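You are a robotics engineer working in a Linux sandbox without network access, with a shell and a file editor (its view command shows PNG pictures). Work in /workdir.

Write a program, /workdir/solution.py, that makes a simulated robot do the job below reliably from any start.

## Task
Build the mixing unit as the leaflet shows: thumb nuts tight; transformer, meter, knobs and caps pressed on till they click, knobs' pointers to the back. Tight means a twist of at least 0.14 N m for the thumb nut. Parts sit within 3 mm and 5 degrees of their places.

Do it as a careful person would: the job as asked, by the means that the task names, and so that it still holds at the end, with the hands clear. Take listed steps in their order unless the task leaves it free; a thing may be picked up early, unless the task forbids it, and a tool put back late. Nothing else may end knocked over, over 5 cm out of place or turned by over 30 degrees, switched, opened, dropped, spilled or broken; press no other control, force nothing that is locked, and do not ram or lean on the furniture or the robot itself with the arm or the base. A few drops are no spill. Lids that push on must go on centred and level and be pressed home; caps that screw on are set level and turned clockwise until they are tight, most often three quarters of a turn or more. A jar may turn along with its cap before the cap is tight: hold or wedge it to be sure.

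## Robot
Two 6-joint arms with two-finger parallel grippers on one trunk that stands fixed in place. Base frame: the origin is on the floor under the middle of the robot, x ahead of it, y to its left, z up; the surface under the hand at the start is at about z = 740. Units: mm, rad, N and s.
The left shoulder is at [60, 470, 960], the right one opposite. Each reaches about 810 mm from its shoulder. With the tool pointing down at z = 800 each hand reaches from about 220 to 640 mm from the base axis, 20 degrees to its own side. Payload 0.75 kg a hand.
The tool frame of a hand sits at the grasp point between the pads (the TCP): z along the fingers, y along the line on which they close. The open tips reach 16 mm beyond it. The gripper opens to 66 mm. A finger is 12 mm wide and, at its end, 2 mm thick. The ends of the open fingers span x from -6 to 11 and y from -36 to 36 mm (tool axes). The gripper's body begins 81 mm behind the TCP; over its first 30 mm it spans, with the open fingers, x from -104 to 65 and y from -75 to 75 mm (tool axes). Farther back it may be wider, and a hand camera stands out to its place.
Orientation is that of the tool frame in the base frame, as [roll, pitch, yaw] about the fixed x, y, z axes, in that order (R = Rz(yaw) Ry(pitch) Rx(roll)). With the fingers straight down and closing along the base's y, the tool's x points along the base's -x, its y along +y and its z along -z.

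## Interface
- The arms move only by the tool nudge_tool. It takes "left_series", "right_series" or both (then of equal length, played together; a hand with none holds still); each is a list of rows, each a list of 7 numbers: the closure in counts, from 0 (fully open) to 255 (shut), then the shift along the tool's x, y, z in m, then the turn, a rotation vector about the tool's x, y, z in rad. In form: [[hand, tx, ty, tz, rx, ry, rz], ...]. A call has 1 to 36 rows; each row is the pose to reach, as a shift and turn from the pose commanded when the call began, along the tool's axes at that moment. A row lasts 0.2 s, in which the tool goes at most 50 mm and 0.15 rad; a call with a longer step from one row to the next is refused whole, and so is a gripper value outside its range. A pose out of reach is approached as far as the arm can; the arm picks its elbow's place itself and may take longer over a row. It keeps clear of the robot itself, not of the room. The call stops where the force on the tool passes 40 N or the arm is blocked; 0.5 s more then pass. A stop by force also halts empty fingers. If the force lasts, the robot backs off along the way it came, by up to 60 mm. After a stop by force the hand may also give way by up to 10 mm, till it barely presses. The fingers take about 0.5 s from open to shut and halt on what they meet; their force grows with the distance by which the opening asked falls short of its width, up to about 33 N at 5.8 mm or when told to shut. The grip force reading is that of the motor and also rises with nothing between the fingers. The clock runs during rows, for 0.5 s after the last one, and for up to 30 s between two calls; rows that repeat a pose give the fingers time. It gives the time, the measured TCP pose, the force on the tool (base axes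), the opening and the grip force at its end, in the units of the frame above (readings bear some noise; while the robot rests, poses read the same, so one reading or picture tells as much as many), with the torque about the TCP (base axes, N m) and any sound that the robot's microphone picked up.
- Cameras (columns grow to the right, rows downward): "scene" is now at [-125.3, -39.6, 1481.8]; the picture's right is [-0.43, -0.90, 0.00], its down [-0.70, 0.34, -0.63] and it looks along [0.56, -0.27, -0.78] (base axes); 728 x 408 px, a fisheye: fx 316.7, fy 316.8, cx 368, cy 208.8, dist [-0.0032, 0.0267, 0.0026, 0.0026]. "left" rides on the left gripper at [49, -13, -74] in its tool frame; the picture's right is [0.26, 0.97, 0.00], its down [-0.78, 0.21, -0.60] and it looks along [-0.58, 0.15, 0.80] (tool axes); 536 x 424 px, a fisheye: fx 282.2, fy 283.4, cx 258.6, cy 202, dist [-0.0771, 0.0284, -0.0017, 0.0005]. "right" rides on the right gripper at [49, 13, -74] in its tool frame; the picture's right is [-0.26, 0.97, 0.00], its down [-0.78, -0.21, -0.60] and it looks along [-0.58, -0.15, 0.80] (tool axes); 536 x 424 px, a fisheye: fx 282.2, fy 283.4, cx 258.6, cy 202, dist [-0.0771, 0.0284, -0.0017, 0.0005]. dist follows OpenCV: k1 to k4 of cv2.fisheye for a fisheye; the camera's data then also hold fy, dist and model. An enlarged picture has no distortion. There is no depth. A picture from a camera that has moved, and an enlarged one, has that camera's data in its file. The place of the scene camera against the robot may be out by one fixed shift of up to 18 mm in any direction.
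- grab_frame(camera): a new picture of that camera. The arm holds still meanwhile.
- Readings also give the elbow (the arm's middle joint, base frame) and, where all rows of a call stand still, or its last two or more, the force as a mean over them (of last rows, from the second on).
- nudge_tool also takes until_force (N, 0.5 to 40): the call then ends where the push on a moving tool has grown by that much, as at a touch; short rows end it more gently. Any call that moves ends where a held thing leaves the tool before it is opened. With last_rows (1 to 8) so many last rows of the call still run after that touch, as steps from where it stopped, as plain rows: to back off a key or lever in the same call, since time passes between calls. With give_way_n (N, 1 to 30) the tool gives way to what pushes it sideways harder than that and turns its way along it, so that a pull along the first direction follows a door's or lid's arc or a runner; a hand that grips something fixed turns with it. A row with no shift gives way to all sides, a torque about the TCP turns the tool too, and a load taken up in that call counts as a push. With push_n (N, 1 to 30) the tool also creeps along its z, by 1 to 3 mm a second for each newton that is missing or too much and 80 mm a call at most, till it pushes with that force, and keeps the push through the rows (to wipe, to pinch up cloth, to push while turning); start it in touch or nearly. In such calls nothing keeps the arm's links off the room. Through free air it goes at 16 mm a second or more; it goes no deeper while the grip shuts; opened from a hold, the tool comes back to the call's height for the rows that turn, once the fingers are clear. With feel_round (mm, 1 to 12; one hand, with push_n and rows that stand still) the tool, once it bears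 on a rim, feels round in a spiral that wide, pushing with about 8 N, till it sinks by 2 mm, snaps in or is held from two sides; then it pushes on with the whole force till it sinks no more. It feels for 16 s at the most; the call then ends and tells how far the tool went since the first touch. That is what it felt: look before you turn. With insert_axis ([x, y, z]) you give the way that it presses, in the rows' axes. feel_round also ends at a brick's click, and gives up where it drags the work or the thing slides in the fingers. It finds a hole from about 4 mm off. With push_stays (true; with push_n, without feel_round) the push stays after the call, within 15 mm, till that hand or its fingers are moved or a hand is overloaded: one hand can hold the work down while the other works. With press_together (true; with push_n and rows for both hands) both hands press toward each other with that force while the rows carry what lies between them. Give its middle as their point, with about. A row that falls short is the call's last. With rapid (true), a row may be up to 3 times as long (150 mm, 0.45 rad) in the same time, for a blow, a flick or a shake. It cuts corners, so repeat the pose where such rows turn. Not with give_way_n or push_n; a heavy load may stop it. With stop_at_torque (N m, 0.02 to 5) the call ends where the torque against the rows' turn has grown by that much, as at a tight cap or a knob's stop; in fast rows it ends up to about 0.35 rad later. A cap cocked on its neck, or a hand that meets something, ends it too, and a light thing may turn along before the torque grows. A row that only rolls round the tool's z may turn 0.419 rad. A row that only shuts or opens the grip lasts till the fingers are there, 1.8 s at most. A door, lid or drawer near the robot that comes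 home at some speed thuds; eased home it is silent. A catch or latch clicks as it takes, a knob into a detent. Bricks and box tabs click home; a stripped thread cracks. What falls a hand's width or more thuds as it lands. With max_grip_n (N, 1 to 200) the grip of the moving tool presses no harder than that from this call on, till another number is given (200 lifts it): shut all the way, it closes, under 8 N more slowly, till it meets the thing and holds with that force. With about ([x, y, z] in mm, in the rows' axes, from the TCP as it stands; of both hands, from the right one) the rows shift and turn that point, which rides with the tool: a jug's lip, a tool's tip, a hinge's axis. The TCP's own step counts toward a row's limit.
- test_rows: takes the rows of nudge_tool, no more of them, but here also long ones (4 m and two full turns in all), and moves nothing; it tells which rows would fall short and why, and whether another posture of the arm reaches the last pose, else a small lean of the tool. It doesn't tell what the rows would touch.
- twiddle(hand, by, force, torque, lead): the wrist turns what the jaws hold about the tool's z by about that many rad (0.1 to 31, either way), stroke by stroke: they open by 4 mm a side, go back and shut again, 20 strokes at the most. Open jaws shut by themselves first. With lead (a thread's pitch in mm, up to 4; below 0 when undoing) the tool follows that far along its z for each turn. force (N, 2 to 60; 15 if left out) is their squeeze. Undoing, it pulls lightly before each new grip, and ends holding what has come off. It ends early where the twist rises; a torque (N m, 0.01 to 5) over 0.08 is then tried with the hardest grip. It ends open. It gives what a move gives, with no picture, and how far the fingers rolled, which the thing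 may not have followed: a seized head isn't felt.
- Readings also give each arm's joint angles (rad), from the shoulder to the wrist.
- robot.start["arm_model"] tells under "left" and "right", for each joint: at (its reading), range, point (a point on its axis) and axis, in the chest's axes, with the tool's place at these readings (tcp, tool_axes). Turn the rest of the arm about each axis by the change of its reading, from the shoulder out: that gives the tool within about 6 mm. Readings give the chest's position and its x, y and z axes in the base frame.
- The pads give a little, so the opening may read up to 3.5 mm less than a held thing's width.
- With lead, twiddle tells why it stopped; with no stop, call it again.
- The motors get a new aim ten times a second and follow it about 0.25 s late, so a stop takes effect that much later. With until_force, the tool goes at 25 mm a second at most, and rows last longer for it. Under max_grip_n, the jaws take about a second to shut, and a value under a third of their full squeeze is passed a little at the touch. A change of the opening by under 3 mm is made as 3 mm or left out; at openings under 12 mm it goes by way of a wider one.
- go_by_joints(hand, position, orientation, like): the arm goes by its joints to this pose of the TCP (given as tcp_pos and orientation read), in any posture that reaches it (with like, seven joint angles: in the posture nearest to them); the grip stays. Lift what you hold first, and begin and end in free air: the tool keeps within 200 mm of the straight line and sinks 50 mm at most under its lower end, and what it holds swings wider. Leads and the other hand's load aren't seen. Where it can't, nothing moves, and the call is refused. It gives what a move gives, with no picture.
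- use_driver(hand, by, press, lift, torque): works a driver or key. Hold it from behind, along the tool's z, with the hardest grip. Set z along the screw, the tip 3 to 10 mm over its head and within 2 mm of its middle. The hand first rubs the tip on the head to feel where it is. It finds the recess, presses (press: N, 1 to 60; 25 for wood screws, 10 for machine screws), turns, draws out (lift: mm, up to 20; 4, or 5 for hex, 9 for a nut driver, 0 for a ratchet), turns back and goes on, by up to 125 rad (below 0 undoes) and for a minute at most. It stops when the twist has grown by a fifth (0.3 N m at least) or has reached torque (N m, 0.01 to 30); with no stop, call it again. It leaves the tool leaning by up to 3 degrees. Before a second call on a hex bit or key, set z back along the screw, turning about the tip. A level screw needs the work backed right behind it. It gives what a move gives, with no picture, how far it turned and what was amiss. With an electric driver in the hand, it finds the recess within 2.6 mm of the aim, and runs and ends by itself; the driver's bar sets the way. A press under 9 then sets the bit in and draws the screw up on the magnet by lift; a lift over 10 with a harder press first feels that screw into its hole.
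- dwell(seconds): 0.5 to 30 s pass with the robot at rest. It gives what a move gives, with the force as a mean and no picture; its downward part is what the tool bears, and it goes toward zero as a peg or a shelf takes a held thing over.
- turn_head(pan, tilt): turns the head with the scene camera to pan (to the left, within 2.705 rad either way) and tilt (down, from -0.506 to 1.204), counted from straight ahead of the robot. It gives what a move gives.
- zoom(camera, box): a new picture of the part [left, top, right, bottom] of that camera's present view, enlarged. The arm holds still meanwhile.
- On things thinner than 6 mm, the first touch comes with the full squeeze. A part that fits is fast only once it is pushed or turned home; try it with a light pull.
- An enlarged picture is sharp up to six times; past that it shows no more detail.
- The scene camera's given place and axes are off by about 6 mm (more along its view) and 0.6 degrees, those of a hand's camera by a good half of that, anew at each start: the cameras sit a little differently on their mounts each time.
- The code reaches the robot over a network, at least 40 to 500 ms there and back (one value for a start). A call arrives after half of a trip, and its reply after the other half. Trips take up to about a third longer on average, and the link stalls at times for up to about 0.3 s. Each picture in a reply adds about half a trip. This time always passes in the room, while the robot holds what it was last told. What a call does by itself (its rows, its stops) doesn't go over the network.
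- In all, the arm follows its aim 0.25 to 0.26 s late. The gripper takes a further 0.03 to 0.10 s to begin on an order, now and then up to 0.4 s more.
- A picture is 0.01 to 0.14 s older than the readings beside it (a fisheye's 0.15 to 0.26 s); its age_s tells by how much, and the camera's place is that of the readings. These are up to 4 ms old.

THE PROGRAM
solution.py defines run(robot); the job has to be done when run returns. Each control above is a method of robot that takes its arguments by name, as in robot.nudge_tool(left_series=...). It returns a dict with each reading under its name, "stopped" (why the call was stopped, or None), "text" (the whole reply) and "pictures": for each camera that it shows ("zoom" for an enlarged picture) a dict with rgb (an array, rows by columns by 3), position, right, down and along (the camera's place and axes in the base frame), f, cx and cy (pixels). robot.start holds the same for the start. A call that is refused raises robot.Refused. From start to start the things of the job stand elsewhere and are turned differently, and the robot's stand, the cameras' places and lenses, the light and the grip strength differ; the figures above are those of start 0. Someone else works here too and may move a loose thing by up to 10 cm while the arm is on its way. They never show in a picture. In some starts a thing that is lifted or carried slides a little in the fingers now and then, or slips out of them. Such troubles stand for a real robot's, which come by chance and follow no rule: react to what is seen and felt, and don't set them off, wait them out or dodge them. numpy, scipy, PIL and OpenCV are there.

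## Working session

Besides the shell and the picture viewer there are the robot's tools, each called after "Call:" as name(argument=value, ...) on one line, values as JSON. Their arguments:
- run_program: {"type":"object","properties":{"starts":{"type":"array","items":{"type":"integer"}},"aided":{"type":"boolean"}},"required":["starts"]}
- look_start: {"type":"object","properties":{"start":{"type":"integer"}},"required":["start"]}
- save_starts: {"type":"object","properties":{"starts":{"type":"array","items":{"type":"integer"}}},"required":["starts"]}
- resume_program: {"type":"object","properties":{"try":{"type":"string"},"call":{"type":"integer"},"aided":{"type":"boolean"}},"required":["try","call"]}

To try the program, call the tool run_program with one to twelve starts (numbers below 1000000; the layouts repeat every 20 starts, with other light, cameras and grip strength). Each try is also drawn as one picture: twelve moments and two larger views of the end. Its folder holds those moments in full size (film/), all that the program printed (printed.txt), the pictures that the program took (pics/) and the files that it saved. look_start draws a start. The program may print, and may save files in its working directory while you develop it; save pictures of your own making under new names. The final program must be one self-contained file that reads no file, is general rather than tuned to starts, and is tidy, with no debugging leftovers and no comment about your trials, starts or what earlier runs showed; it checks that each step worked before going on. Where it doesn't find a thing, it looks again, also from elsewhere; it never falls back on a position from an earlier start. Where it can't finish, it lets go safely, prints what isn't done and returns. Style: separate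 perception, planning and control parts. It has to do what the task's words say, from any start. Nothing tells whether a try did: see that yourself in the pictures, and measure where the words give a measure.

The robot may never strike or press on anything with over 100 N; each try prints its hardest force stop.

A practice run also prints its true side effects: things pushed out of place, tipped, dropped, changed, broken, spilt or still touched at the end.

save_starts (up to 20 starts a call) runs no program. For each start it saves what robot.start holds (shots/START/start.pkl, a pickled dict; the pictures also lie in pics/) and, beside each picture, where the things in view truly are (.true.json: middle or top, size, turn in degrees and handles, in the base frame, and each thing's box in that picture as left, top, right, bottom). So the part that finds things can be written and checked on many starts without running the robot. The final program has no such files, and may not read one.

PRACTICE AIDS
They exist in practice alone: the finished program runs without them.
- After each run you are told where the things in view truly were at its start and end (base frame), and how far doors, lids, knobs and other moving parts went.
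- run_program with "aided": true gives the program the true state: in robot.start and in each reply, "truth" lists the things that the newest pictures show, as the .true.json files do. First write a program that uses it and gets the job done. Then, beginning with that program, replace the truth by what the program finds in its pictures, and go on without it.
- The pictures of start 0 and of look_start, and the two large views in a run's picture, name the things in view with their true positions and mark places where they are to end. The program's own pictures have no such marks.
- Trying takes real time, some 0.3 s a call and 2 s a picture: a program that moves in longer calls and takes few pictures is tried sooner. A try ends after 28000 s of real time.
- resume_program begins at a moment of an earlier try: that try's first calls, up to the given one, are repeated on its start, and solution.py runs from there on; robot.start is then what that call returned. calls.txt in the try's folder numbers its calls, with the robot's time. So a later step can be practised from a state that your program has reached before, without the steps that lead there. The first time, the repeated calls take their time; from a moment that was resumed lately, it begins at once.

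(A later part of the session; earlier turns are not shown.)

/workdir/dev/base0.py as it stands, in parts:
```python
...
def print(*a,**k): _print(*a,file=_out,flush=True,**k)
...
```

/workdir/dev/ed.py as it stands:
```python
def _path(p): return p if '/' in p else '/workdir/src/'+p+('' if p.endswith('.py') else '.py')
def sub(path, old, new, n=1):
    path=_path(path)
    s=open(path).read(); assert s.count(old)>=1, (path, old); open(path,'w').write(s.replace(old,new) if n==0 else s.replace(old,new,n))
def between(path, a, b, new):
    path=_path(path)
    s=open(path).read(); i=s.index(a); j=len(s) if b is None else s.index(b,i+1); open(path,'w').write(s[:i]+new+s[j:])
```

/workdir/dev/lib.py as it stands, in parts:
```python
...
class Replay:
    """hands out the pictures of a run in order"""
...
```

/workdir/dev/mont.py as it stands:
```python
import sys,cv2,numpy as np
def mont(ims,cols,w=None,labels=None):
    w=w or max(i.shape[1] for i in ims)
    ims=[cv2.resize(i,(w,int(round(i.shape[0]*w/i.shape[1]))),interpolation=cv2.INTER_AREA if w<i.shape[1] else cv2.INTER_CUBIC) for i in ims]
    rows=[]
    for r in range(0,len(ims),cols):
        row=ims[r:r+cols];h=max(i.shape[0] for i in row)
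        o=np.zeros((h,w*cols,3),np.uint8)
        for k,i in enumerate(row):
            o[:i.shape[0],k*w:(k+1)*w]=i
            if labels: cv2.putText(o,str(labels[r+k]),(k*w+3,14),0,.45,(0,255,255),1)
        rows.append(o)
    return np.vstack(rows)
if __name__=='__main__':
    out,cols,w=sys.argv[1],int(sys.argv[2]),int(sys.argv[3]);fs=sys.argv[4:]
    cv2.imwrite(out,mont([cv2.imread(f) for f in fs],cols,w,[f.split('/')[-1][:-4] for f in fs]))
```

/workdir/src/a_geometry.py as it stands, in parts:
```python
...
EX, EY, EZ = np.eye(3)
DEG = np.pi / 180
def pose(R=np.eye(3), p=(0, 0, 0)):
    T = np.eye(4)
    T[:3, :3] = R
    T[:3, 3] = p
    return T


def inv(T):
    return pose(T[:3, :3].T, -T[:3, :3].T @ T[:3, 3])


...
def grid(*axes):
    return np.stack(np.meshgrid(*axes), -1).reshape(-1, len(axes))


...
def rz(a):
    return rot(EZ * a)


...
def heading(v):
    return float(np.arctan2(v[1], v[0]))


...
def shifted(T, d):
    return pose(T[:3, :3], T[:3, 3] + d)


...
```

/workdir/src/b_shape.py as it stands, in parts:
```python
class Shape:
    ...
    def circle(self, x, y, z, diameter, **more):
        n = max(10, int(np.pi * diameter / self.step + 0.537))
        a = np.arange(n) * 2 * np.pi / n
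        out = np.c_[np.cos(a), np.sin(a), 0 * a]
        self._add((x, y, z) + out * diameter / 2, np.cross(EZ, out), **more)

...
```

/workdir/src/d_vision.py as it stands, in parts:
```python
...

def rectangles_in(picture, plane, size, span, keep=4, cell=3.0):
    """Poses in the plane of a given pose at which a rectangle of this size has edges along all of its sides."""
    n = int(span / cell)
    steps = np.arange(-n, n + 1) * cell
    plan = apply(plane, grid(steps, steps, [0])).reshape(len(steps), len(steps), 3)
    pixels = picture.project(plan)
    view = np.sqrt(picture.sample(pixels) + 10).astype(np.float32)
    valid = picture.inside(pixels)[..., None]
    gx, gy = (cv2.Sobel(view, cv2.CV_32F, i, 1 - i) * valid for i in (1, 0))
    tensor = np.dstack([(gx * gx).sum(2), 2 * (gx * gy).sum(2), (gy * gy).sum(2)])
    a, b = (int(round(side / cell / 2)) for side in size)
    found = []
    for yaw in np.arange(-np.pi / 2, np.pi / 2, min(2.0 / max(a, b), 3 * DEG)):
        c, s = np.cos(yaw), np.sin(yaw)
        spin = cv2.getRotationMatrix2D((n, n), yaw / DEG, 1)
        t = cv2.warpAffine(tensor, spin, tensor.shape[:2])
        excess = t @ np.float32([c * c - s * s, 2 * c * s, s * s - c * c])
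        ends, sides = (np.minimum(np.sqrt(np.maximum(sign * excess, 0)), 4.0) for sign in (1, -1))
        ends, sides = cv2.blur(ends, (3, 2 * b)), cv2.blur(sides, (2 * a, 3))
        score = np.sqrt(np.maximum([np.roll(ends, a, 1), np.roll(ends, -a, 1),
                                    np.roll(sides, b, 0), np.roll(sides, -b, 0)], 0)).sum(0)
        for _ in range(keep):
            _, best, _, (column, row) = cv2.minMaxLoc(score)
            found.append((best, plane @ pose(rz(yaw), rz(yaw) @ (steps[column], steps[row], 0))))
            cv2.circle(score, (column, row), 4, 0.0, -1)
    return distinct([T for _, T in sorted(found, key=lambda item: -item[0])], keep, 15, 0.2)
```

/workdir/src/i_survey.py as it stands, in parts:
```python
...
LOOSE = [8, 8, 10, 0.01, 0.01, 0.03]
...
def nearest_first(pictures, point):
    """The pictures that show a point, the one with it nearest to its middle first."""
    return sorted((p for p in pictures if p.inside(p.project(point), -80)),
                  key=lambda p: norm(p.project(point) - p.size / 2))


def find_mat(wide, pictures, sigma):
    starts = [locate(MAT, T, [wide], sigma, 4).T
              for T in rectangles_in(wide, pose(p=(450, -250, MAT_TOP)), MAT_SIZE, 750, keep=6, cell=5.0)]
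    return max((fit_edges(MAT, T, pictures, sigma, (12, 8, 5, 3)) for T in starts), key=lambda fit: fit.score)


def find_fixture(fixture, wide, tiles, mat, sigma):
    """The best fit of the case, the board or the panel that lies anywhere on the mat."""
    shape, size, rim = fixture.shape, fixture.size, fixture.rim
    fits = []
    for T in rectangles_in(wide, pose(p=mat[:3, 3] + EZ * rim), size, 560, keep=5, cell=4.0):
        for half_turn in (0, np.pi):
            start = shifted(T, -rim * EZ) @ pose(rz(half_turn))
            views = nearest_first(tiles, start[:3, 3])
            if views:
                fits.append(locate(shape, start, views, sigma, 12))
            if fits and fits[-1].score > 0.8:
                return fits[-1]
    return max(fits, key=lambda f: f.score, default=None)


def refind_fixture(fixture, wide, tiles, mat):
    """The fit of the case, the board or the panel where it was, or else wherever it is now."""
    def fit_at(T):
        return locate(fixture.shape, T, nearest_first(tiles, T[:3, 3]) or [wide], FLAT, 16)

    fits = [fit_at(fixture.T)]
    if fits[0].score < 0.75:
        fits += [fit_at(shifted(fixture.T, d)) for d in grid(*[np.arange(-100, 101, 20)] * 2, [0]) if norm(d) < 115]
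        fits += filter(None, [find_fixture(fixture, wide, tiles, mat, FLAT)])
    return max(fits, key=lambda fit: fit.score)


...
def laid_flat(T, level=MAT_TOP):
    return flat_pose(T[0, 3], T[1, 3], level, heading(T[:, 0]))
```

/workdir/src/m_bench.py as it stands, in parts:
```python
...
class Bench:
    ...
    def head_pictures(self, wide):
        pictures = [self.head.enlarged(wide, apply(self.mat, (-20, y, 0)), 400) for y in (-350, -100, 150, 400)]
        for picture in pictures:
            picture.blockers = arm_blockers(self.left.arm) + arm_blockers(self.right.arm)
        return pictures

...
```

View /tmp/r71.png

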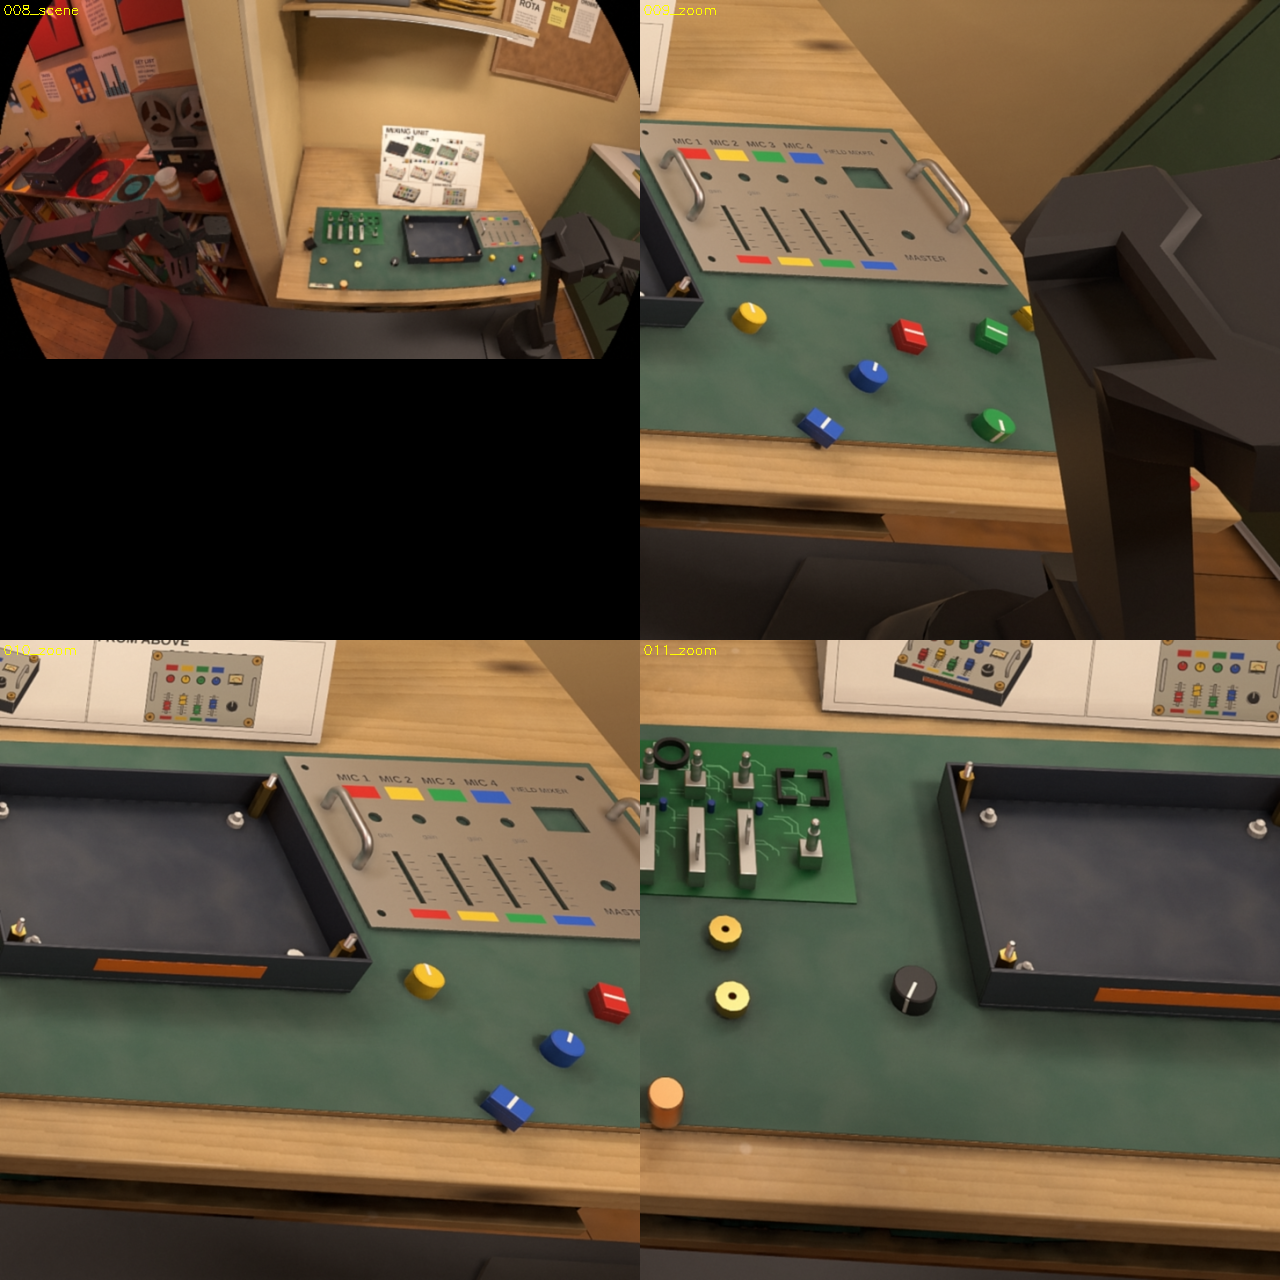

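```bash
cd /workdir && sed -n 195,245p src/d_vision.py; cat > /tmp/ed1.py <<'E'
exec(open('/workdir/dev/ed.py').read())
sub('d_vision','''def rectangles_in(picture, plane, size, span, keep=4, cell=3.0):
    """Poses in the plane of a given pose at which a rectangle of this size has edges along all of its sides."""''',
'''def rectangles_in(picture, plane, size, span, keep=4, cell=3.0, apart=15.0):
    """Poses in the plane of a given pose, so far apart, at which a rectangle of this size has edges along all of its sides."""''')
sub('d_vision','cv2.circle(score, (column, row), 4, 0.0, -1)','cv2.circle(score, (column, row), round(apart / cell), 0.0, -1)')
sub('d_vision','keep, 15, 0.2)','keep, apart, apart / 75)')
between('i_survey','def find_fixture','def refind_fixture','''def find_fixture(fixture, wide, tiles, mat, sigma):
    """The best fit of the case, the board or the panel that lies anywhere on the mat, where rectangles show or elsewhere."""
    def starts():
        plane = pose(p=mat[:3, 3] + EZ * fixture.rim)
        for keep, apart in ((3, 15), (12, 70)):
            for T in rectangles_in(wide, plane, fixture.size, 560, keep, 4.0, apart):
                yield shifted(T, -fixture.rim * EZ), 12
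        for place in grid([-80, -27, 27, 80], np.arange(-318, 320, 53), [0]):
            yield mat @ pose(p=place), 50

    best = None
    for T, reach in starts():
        views = nearest_first(tiles, T[:3, 3])
        fits = [locate(fixture.shape, T @ pose(rz(half_turn)), views, sigma, reach) for half_turn in (0, np.pi) if views]
        best = max((fit for fit in (best, *fits) if fit and fit.count > 150), key=lambda fit: fit.score, default=None)
        if best and best.score > 0.76:
            break
    return best


''')
E
python3 /tmp/ed1.py; cat > dev/r16.py <<'E'
exec(open('/workdir/dev/lib.py').read())
_loc=locate; N=[0]
def locate(*a,**k):
    N[0]+=1; return _loc(*a,**k)
for run in sys.argv[1:]:
    run=run.split('/')[-1]
    try:
        r=Replay(run,2); b=Bench(r)
        wide=b.head.wide(); b.mat=laid_flat(find_mat(wide,[wide],LOOSE).T); tiles=b.head_pictures(wide)
    except Exception as e: print(run,'skip'); continue
    out=[]
    for f in b.fixtures:
        N[0]=0; t=time.time(); fit=find_fixture(f,wide,tiles,b.mat,LOOSE); out.append(f'{f.name} {fit.score:.2f} n{N[0]} {time.time()-t:.0f}s {(inv(b.mat)@fit.T)[:2,3].round()} {heading(fit.T[:,0])/DEG:.0f}')
    print(run,*out,flush=True)
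E
ls -d runs/03[4-7]_start* runs/042_start* | wc -l; (python3 dev/r16.py runs/042_start* runs/037_start1* > /tmp/a.txt 2>&1 & python3 dev/r16.py runs/036_start* runs/037_start[23]* runs/035_start* > /tmp/b.txt 2>&1; wait); cat /tmp/a.txt /tmp/b.txt | sed 's/  */ /g'
```

```text
    pivot = prior[:3, 3] if pivot is None else pivot
    anchor = apply(inv(prior), pivot)
    stiffness = np.diag(1 / np.asarray(sigma, float) ** 2)
    H = stiffness
    for reach in reaches:
        outlines = [o for o in (Outline(shape, T, p, most) for p in pictures) if len(o.index)]
        if not outlines:
            return Fit(T, 0.0, 0, np.linalg.inv(stiffness))
        for o in outlines:
            o.find_edges(reach)
        for scale in np.maximum(np.array([1.3, 1.0, 0.8, 0.6]) * reach, 1.6):
            pivot = apply(T, anchor)
            H = stiffness.copy()
            b = -stiffness @ np.r_[pivot - apply(prior, anchor), rotvec(T @ inv(prior))]
            for o in outlines:
                errors, merit = o.misfit(T, scale)
                J = o.jacobian(T, pivot)
                w = merit * o.weights / (0.6 * scale) ** 2
                H += J.T @ (J * w[:, None])
                b += J.T @ (w * errors)
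            step = np.linalg.solve(H, b)
            T = shifted(turned(T, rot(step[3:]), pivot), step[:3])
    merit = np.concatenate([o.misfit(T, 3.0)[1] for o in outlines])
    weights = np.concatenate([o.weights for o in outlines])
    return Fit(T, float(merit @ weights / weights.sum()), len(merit), np.linalg.inv(H))


def slide_to_edges(shape, T, picture, reach, keep=3, most=150):
    """Poses near T, turned about the camera, at which the outline lies best on edges."""
    outline = Outline(shape, T, picture, most)
    if len(outline.index) < 10:
        return [T]
    stride = max(1.5, reach / 22)
    steps = np.arange(-reach, reach + 0.1, stride)
    shifts = np.stack(np.meshgrid(steps, steps), -1).reshape(-1, 2)
    scores = cv2.GaussianBlur(outline.shift_scores(shifts).reshape(len(steps), -1), (0, 0), 0.8)
    peaks = np.flatnonzero(scores == cv2.dilate(scores, np.ones((5, 5))))
    middle = outline.pixels.mean(0)
    return [turned(T, turn_onto(picture.rays(middle), picture.rays(middle + shifts[i])), picture.camera[:3, 3])
            for i in peaks[np.argsort(-scores.ravel()[peaks])][:keep]]


def locate(shape, T, pictures, sigma, reach=10, rolls=(0.0,), pivot=None):
    """The best fit of a shape that lies within about reach pixels of T in the first picture."""
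    first = pictures[0]
    view = unit(T[:3, 3] - first.camera[:3, 3])
    fits = [fit_edges(shape, start, [first], sigma, (7, 4, 3), pivot, T, most=300) for roll in rolls
            for start in slide_to_edges(shape, turned(T, rot(view * roll), T[:3, 3]), first, reach, keep=2)]
    return fit_edges(shape, max(fits, key=lambda f: f.score).T, pictures, sigma, (6, 4, 3), pivot, T)


34
042_start201 case 0.81 n4 1s [ 9. -3.] 0 board 0.85 n2 1s [ 74. 302.] 0 panel 0.99 n16 2s [ 69. -303.] 0
042_start203 case 0.83 n4 1s [10. -2.] 0 board 0.86 n2 1s [ 74. 303.] 0 panel 0.98 n6 1s [ 71. -302.] 0
042_start204 case 0.82 n84 10s [10. -3.] 0 board 0.85 n2 0s [ 75. 302.] 0 panel 0.98 n12 1s [ 70. -303.] 0
042_start206 case 0.79 n4 1s [ 8. -3.] 0 board 0.84 n2 1s [ 73. 302.] -0 panel 0.98 n12 1s [ 69. -302.] 0
042_start207 case 0.84 n2 1s [ 4. -92.] 0 board 0.85 n2 1s [ 70. 213.] 0 panel 0.53 n134 17s [264. -22.] -1
042_start208 case 0.79 n2 1s [ 6. -5.] 0 board 0.86 n2 1s [ 70. 301.] 0 panel 0.97 n4 1s [ 68. -304.] 0
042_start209 case 0.82 n78 10s [-9. 21.] -0 board 0.86 n2 1s [ 57. 326.] -0 panel 0.99 n14 2s [ 51. -279.] -0
042_start210 case 0.81 n4 1s [10. -2.] 0 board 0.86 n2 1s [ 75. 303.] 0 panel 0.98 n6 1s [ 70. -302.] 0
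042_start213 case 0.80 n2 1s [-3. -9.] -0 board 0.87 n2 1s [ 61. 296.] -0 panel 0.95 n2 1s [ 59. -309.] -0
042_start214 case 0.83 n82 12s [ 6. -4.] -0 board 0.88 n2 1s [ 67. 302.] -0 panel 0.98 n14 1s [ 70. -303.] -0
037_start162 case 0.81 n4 1s [ 9. -2.] 0 board 0.85 n2 1s [ 74. 303.] 0 panel 0.99 n10 1s [ 69. -302.] 0
037_start165 case 0.81 n4 1s [ 9. -4.] -1 board 0.86 n2 1s [ 72. 301.] -1 panel 0.99 n10 1s [ 70. -304.] -1
037_start166 case 0.81 n6 1s [12. -2.] 0 board 0.87 n2 1s [ 76. 303.] 0 panel 0.99 n34 3s [ 72. -301.] 0
037_start172 case 0.85 n82 10s [ 9. -3.] -1 board 0.87 n2 0s [ 73. 302.] -1 panel 0.98 n18 2s [ 69. -302.] -1
037_start175 case 0.78 n4 1s [11. -3.] -0 board 0.85 n2 0s [ 75. 302.] -0 panel 0.99 n6 1s [ 70. -302.] -0
037_start180 case 0.85 n6 1s [ 8. -3.] -0 board 0.86 n2 1s [ 73. 302.] -0 panel 0.99 n10 1s [ 68. -302.] -0
036_start162 case 0.81 n4 1s [ 9. -2.] 0 board 0.85 n2 1s [ 74. 303.] 0 panel 0.99 n10 1s [ 69. -302.] 0
036_start165 case 0.81 n4 1s [ 9. -4.] -1 board 0.86 n2 1s [ 72. 301.] -1 panel 0.99 n10 1s [ 70. -304.] -1
036_start166 case 0.83 n6 1s [ 4. -93.] 0 board 0.87 n2 1s [ 69. 212.] 0 panel 0.99 n24 2s [ 64. -393.] 0
036_start171 case 0.81 n4 1s [ 9. -2.] -0 board 0.84 n2 1s [ 75. 302.] -0 panel 0.98 n6 1s [ 69. -302.] -0
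037_start2001 case 0.83 n90 11s [ 5. 40.] -0 board 0.85 n4 1s [ 72. 345.] -0 panel 0.99 n16 2s [ 64. -260.] -0
037_start2004 case 0.83 n4 1s [10. -4.] 1 board 0.85 n2 1s [ 73. 302.] 1 panel 0.98 n12 2s [ 71. -303.] 1
037_start3007 case 0.83 n6 1s [ 6. -3.] -0 board 0.87 n2 1s [ 70. 302.] -0 panel 0.98 n10 2s [ 67. -302.] -0
037_start3009 case 0.82 n82 11s [ 9. -2.] 0 board 0.86 n4 1s [ 74. 303.] 0 panel 0.67 n134 16s [ 65. -334.] 0
035_start162 case 0.81 n4 1s [ 9. -2.] 0 board 0.85 n2 1s [ 74. 303.] 0 panel 0.99 n10 1s [ 69. -302.] 0
035_start165 case 0.81 n4 1s [ 9. -4.] -1 board 0.86 n2 1s [ 73. 301.] -1 panel 0.99 n6 1s [ 70. -304.] -1
035_start166 case 0.85 n6 1s [ 3. -94.] 0 board 0.87 n2 1s [ 68. 211.] 0 panel 0.99 n26 2s [ 64. -394.] 0
035_start171 case 0.81 n4 1s [ 9. -2.] -0 board 0.84 n2 1s [ 75. 302.] -0 panel 0.98 n6 1s [ 69. -302.] -0
```

```bash
cd /workdir && wc -l src/*.py && cat src/i_survey.py
```

```text
   117 src/a_geometry.py
   121 src/b_shape.py
   294 src/c_things.py
   282 src/d_vision.py
    96 src/f_kinematics.py
    91 src/g_cameras.py
   198 src/h_control.py
   104 src/i_survey.py
   263 src/j_parts.py
   172 src/k_planning.py
   232 src/l_grips.py
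   242 src/m_bench.py
   477 src/n_hand.py
   294 src/p_job.py
  2983 total
# =====================================================================================
# Perception: the survey of the table from the head
# =====================================================================================

FLAT = [5, 5, 0.05, 1e-4, 1e-4, 0.03]
LOOSE = [8, 8, 10, 0.01, 0.01, 0.03]
ASKEW = [10, 10, 10, 0.08, 0.08, 0.08]


class Fixture:
    """The case, the board or the panel.

    Its outline is a rectangle of this size at the height of its rim. A fit of it with the sure score needs no second look.
    Its home is where it last lay on the mat; if it slips from the hand, it may come to lie askew on the case.
    """

    def __init__(self, name, shape, size, rim, weight, sure):
        self.name, self.shape, self.size, self.rim, self.weight, self.sure = name, shape, size, rim, weight, sure
        self.corners = grid([-size[0] / 2, size[0] / 2], [-size[1] / 2, size[1] / 2], [0])
        self.T = self.home = None
        self.askew = False


def nearest_first(pictures, point):
    """The pictures that show a point, the one with it nearest to its middle first."""
    return sorted((p for p in pictures if p.inside(p.project(point), -80)),
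                  key=lambda p: norm(p.project(point) - p.size / 2))


def find_mat(wide, pictures, sigma):
    starts = [locate(MAT, T, [wide], sigma, 4).T
              for T in rectangles_in(wide, pose(p=(450, -250, MAT_TOP)), MAT_SIZE, 750, keep=6, cell=5.0)]
    return max((fit_edges(MAT, T, pictures, sigma, (12, 8, 5, 3)) for T in starts), key=lambda fit: fit.score)


def find_fixture(fixture, wide, tiles, mat, sigma):
    """The best fit of the case, the board or the panel that lies anywhere on the mat, where rectangles show or elsewhere."""
    def starts():
        plane = pose(p=mat[:3, 3] + EZ * fixture.rim)
        for keep, apart in ((3, 15), (12, 70)):
            for T in rectangles_in(wide, plane, fixture.size, 560, keep, 4.0, apart):
                yield shifted(T, -fixture.rim * EZ), 12
        for place in grid([-80, -27, 27, 80], np.arange(-318, 320, 53), [0]):
            yield mat @ pose(p=place), 50

    best = None
    for T, reach in starts():
        views = nearest_first(tiles, T[:3, 3])
        fits = [locate(fixture.shape, T @ pose(rz(half_turn)), views, sigma, reach) for half_turn in (0, np.pi) if views]
        best = max((fit for fit in (best, *fits) if fit and fit.count > 150), key=lambda fit: fit.score, default=None)
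        if best and best.score > 0.76:
            break
    return best


def refind_fixture(fixture, wide, tiles, mat):
    """The fit of the case, the board or the panel where it was, or else wherever it is now."""
    def fit_at(T):
        return locate(fixture.shape, T, nearest_first(tiles, T[:3, 3]) or [wide], FLAT, 16)

    fits = [fit_at(fixture.T)]
    if fits[0].score < 0.75:
        fits += [fit_at(shifted(fixture.T, d)) for d in grid(*[np.arange(-100, 101, 20)] * 2, [0]) if norm(d) < 115]
        fits += filter(None, [find_fixture(fixture, wide, tiles, mat, FLAT)])
    return max(fits, key=lambda fit: fit.score)


def find_askew(fixture, wide, picture, case):
    """The best fit of the board or the panel that lies anyhow on the case, or leans on it."""
    tilts = [np.eye(3)] + [rot(rz(towards) @ EX * tilt * DEG) for tilt in (8, 16) for towards in np.arange(8) * np.pi / 4]
    fits = []
    for plane in (case @ pose(tilt, EZ * height) for height in (60, 28) for tilt in tilts):
        starts = [T @ pose(rz(half_turn)) for T in rectangles_in(wide, plane, fixture.size, 300, keep=3, cell=4.0)
                  for half_turn in (0, np.pi)]
        fits += [locate(fixture.shape, T, [picture], ASKEW, 12) for T in starts]
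        fits += [locate(fixture.shape, plane, [picture], ASKEW, 50, (0, 0.1, -0.1))]
    best = sorted(fits, key=lambda fit: -fit.score * min(fit.count, 300))[:6]
    return max((locate(fixture.shape, fit.T, [picture], ASKEW, 6, (0, 0.03, -0.03)) for fit in best), key=lambda fit: fit.score)


def fit_held(fixture, hold, picture):
    """The fit of the board or the panel in the tool's frame, where it may have swung between the fingers."""
    shape = fixture.shape
    fits = [locate(shape, hold, [picture], [3, 1, 3, 0.05, 0.05, 0.05], 16, pivot=PAD)]
    if fits[0].score < fixture.sure:
        fits += [fit_edges(shape, turned(hold, rot(swing), PAD), [picture], [3, 1, 3, 0.1, 0.2, 0.1], pivot=PAD, most=250)
                 for swing in grid(np.linspace(-0.2, 0.2, 5), np.linspace(-0.4, 0.4, 9), [-0.1, 0, 0.1])]
    return max(fits, key=lambda fit: fit.score - 0.2 * gap(fit.T, hold)[1])


def levelling(resting, eye):
    """The change of the world that puts these sizes and poses level on top of the mat."""
    points = np.vstack([apply(T, [(i * size[0] / 2, j * size[1] / 2, 0) for i in (1, -1) for j in (1, -1)])
                        for size, T in resting])
    middle = points.mean(0)
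    normal = np.linalg.svd(points - middle)[2][2]
    change = turned(np.eye(4), turn_onto(normal * np.sign(normal[2]), EZ), eye)
    return shifted(change, EZ * (MAT_TOP - apply(change, middle)[2]))


def laid_flat(T, level=MAT_TOP):
    return flat_pose(T[0, 3], T[1, 3], level, heading(T[:, 0]))
```

```bash
cd /workdir && cat dev/r16.py && cat dev/lib.py && cat dev/tail.py && cat dev/build.py
```

```text
exec(open('/workdir/dev/lib.py').read())
_loc=locate; N=[0]
def locate(*a,**k):
    N[0]+=1; return _loc(*a,**k)
for run in sys.argv[1:]:
    run=run.split('/')[-1]
    try:
        r=Replay(run,2); b=Bench(r)
        wide=b.head.wide(); b.mat=laid_flat(find_mat(wide,[wide],LOOSE).T); tiles=b.head_pictures(wide)
    except Exception as e: print(run,'skip'); continue
    out=[]
    for f in b.fixtures:
        N[0]=0; t=time.time(); fit=find_fixture(f,wide,tiles,b.mat,LOOSE); out.append(f'{f.name} {fit.score:.2f} n{N[0]} {time.time()-t:.0f}s {(inv(b.mat)@fit.T)[:2,3].round()} {heading(fit.T[:,0])/DEG:.0f}')
    print(run,*out,flush=True)
import pickle,sys,os,time,json
sys.path.insert(0,"/workdir/dev")
import glob
for _f in sorted(glob.glob('/workdir/src/*.py')):
    exec(compile(open(_f).read(),_f,'exec'))
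np.set_printoptions(precision=2,suppress=True,linewidth=170)
from mont import mont
def camof(p):
    R=np.c_[p['right'],p['down'],p['along']];u,_,v=np.linalg.svd(R);return pose(u@v,p['position'])
def overlay(p,items,scale=1,box=None):
    im=cv2.resize(np.ascontiguousarray(p.rgb[...,::-1]),None,fx=scale,fy=scale,interpolation=cv2.INTER_CUBIC)
    for k,(shape,T) in enumerate(items):
        o=Outline(shape,T,p,3000)
        for u in (o.pixels+.5)*scale-.5: cv2.circle(im,(int(u[0]*16),int(u[1]*16)),10,[(255,0,255),(0,255,255),(255,255,0)][k%3],-1,cv2.LINE_AA,4)
    return im
def paramfit(build,par,free,obs,iters=6,reach=(6,4,3,3,3,3)):
    """obs: list of [T,[pictures]] ; joint fit of the shape's numbers and the poses"""
    par=dict(par)
    for it in range(iters):
        S=build(par);Ss=[build({**par,k:par[k]+1e-3}) for k in free];n=len(free)
        H=np.eye(n+6*len(obs))*1e-3;b=np.zeros(len(H));sc=[]
        for i,(T,pics) in enumerate(obs):
            for p in pics:
                o=Outline(S,T,p,3000)
                if not len(o.index): continue
                o.find_edges(reach[it]);e,w=o.misfit(T,max(1.6,reach[it]*.7));eye=apply(inv(T),p.camera[:3,3]);sc.append(w.mean())
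                Jp=np.stack([((p.project(apply(T,s.edge_points(eye)[o.index]))-o.pixels)*o.normals).sum(1)*1e3 if len(s.rows)==len(S.rows) else 0*e for s in Ss],1)
                J=np.c_[Jp,o.jacobian(T,T[:3,3])];ix=np.r_[:n,n+6*i:n+6*i+6]
                H[np.ix_(ix,ix)]+=J.T@(J*w[:,None]);b[ix]+=J.T@(w*e)
        H[:n,:n]+=np.eye(n)*.5
        d=np.linalg.solve(H,b)
        for k,v in zip(free,d): par[k]+=v
        for i,ob in enumerate(obs):
            s=d[n+6*i:n+6*i+6];ob[0]=shifted(turned(ob[0],rot(s[3:]),ob[0][:3,3]),s[:3])
    sg=np.sqrt(np.diag(np.linalg.inv(H)))[:n]*.5
    print(' '.join(f'{k}={par[k]:.2f}({s:.2f})' for k,s in zip(free,sg)));print('scores',np.array(sc))
    return par
def unplain(d): return Picture(d,d['camera'])

SC = np.array([1, 1, 1, 1e3, 1e3, 1e3])
def log(*a): print(*a)
def snap(*a): pass
class NoRobot:
    class Refused(Exception): pass
def load(path):
    d={k:v for k,v in globals().items() if isinstance(v,type) or k.isupper()}; d['ROBOT']=NoRobot()
    class U(pickle.Unpickler):
        def persistent_load(s,k): return d[k]
    return U(open('/workdir/runs/'+path,'rb')).load()[1]
def lean(T): return round(angle_between(T[:3,2],-EZ)/DEG)
def shot(hand, run, n):
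    """the wide picture of call n (pics numbering) and the zoom after it, in the frame of the work"""
    from PIL import Image
    out=[]
    for k,name in ((n,hand.name),(n+1,'zoom')):
        f=f'/workdir/runs/{run}/pics/{k:03d}_{name}'
        if not os.path.exists(f+'.json'): continue
        d=json.load(open(f+'.json')); d['rgb']=np.asarray(Image.open(f+'.png').convert('RGB'))
        if not out:
            hand.arm.read=given_pose(d)@inv(hand.camera.given_mount); hand.camera.correction=hand.arm.tool@hand.camera.mount@inv(given_pose(d)); hand.camera.blockers=[(hand_shape(20),hand.arm.tool,1.0)]
        out.append(hand.camera._picture(d))
    return out
class Replay:
    """hands out the pictures of a run in order"""
    Refused=NoRobot.Refused
    def __init__(s,run,first=1):
        from PIL import Image
        s.start=pickle.load(open('/workdir/shots/1/start.pkl','rb')); s.files=[f for f in sorted(glob.glob(f'/workdir/runs/{run}/pics/*.json'),key=lambda f:int(f.split('/')[-1].split('_')[0])) if int(f.split('/')[-1].split('_')[0])>=first and 'true' not in f]
    def next(s,name):
        from PIL import Image
        f=s.files.pop(0); assert f.endswith(name+'.json'),f
        d=json.load(open(f)); d['rgb']=np.asarray(Image.open(f[:-4]+'png').convert('RGB')); return {'pictures':{name:d}}
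    def grab_frame(s,camera): return s.next(camera)
    def zoom(s,camera,box): return s.next('zoom')
_maps={}
def picno(run,call):
    if run not in _maps:
        calls=[int(l.split()[0]) for l in open(f'/workdir/runs/{run}/calls.txt') if l.split()[-1] in ('grab_frame','zoom')]
        pics=sorted({int(f.split('/')[-1].split('_')[0]) for f in glob.glob(f'/workdir/runs/{run}/pics/*.png')}-{0})
        _maps[run]=dict(zip(calls[::-1],pics[::-1]))
    return _maps[run][call]
def close(hand,run,call,opening=45):
    """wide and zoom of the zoom call"""
    out=shot(hand,run,picno(run,call-1))
    for p in out: p.blockers=[(hand_shape(opening),hand.arm.tool,1.0)]
    return out
# ---- dev harness ----
import pickle, time, sys, os, io, traceback
np.set_printoptions(precision=2, suppress=True, linewidth=170)
_out = open('out.txt', 'w')
T0 = time.time()
def log(*a):
    import builtins
    builtins.print(f'[{RB.n if RB else 0} {time.time()-T0:.0f}s]', *a, file=_out, flush=True)
RB = None
class Rob:
    def __init__(s, r):
        s.r = r; s.start = r.start; s.Refused = r.Refused; s.n = 0; s.truth = {}; s.note(r.start); s.shots = []
    def note(s, reply):
        s.lasttruth = reply.get('truth') or getattr(s, 'lasttruth', [])
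    def __getattr__(s, k):
        f = getattr(s.r, k)
        def call(**kw):
            r = f(**kw); s.n += 1; s.note(r)
            ex = [l for l in r['text'].split('\n') if not l.startswith(('left', 'right', 'chest', 'head', 't:', 'stops so', 'every row'))]
            if ex and k not in ('grab_frame', 'zoom'): log('   >>', k, ' | '.join(ex)[:400])
            return r
        return call
def wrapped(robot):
    global RB
    RB = Rob(robot); return RB
def truth(name): return [t for t in RB.lasttruth if t['name'] == name]
def dump(name, obj): pickle.dump(obj, open(name, 'wb'))
def plain(p): return dict(rgb=p.rgb, f=p.f[0], fy=p.f[1], cx=p.centre[0], cy=p.centre[1], dist=p.dist, model='fisheye' if p.dist is not None else None, camera=p.camera.copy())
def overlay(p, items, name):
    im = np.ascontiguousarray(p.rgb[..., ::-1]).copy()
    for k, (shape, T) in enumerate(items):
        for u in Outline(shape, T, p, 3000).pixels: cv2.circle(im, (int(u[0]*16), int(u[1]*16)), 9, [(255,0,255),(0,255,255),(255,255,0)][k%3], -1, cv2.LINE_AA, 4)
    cv2.imwrite(name, im)
def _known():
    g = globals(); d = {k: v for k, v in g.items() if isinstance(v, type) and v.__module__ == Shape.__module__ or (k.isupper() and type(v).__name__ in ('Shape', 'Kind'))}
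    d['ROBOT'] = RB; return d
def checkpoint(name, obj):
    ids = {id(v): k for k, v in _known().items()}
    class P(pickle.Pickler):
        def persistent_id(s, o): return ids.get(id(o))
    with open(name + '.ck', 'wb') as f: P(f).dump((RB.n, obj))
    log('CHECKPOINT', name, 'call', RB.n)
def restore(path):
    d = _known()
    class U(pickle.Unpickler):
        def persistent_load(s, k): return d[k]
    RB.n, obj = U(open(path, 'rb')).load(); return obj
SC = np.array([1, 1, 1, 1e3, 1e3, 1e3])
def snap(p, items, tag):
    os.makedirs('ov', exist_ok=True); overlay(p, items, f'ov/{RB.n:04d}_{tag}.jpg')
def resumed(robot, name):
    import glob
    return restore(sorted(glob.glob(f'/workdir/runs/*_start{os.getcwd().split("start")[-1]}/{name}.ck'))[-1])
_restore = restore
def restore(path):
    job = _restore(path)
    seats = BOARD_SEATS + NUT_SEATS + KNOB_SEATS + CAP_SEATS
    same = lambda s: next(o for o in seats if o.name == s.name and np.allclose(o.place, s.place))
    job.bench.open_seats = [same(s) for s in job.bench.open_seats]
    job.mounted = {same(s): p for s, p in job.mounted.items()}
    job.clicked = {same(s) for s in job.clicked}
    return job
"""build.py [dev tail files...] : concatenates src/*.py (+ tails) into solution.py"""
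import glob,sys
parts=[open(f).read().rstrip('\n') for f in sorted(glob.glob('/workdir/src/*.py'))+sys.argv[1:]]
open('/workdir/solution.py','w').write('\n\n\n'.join(parts)+'\n')
```

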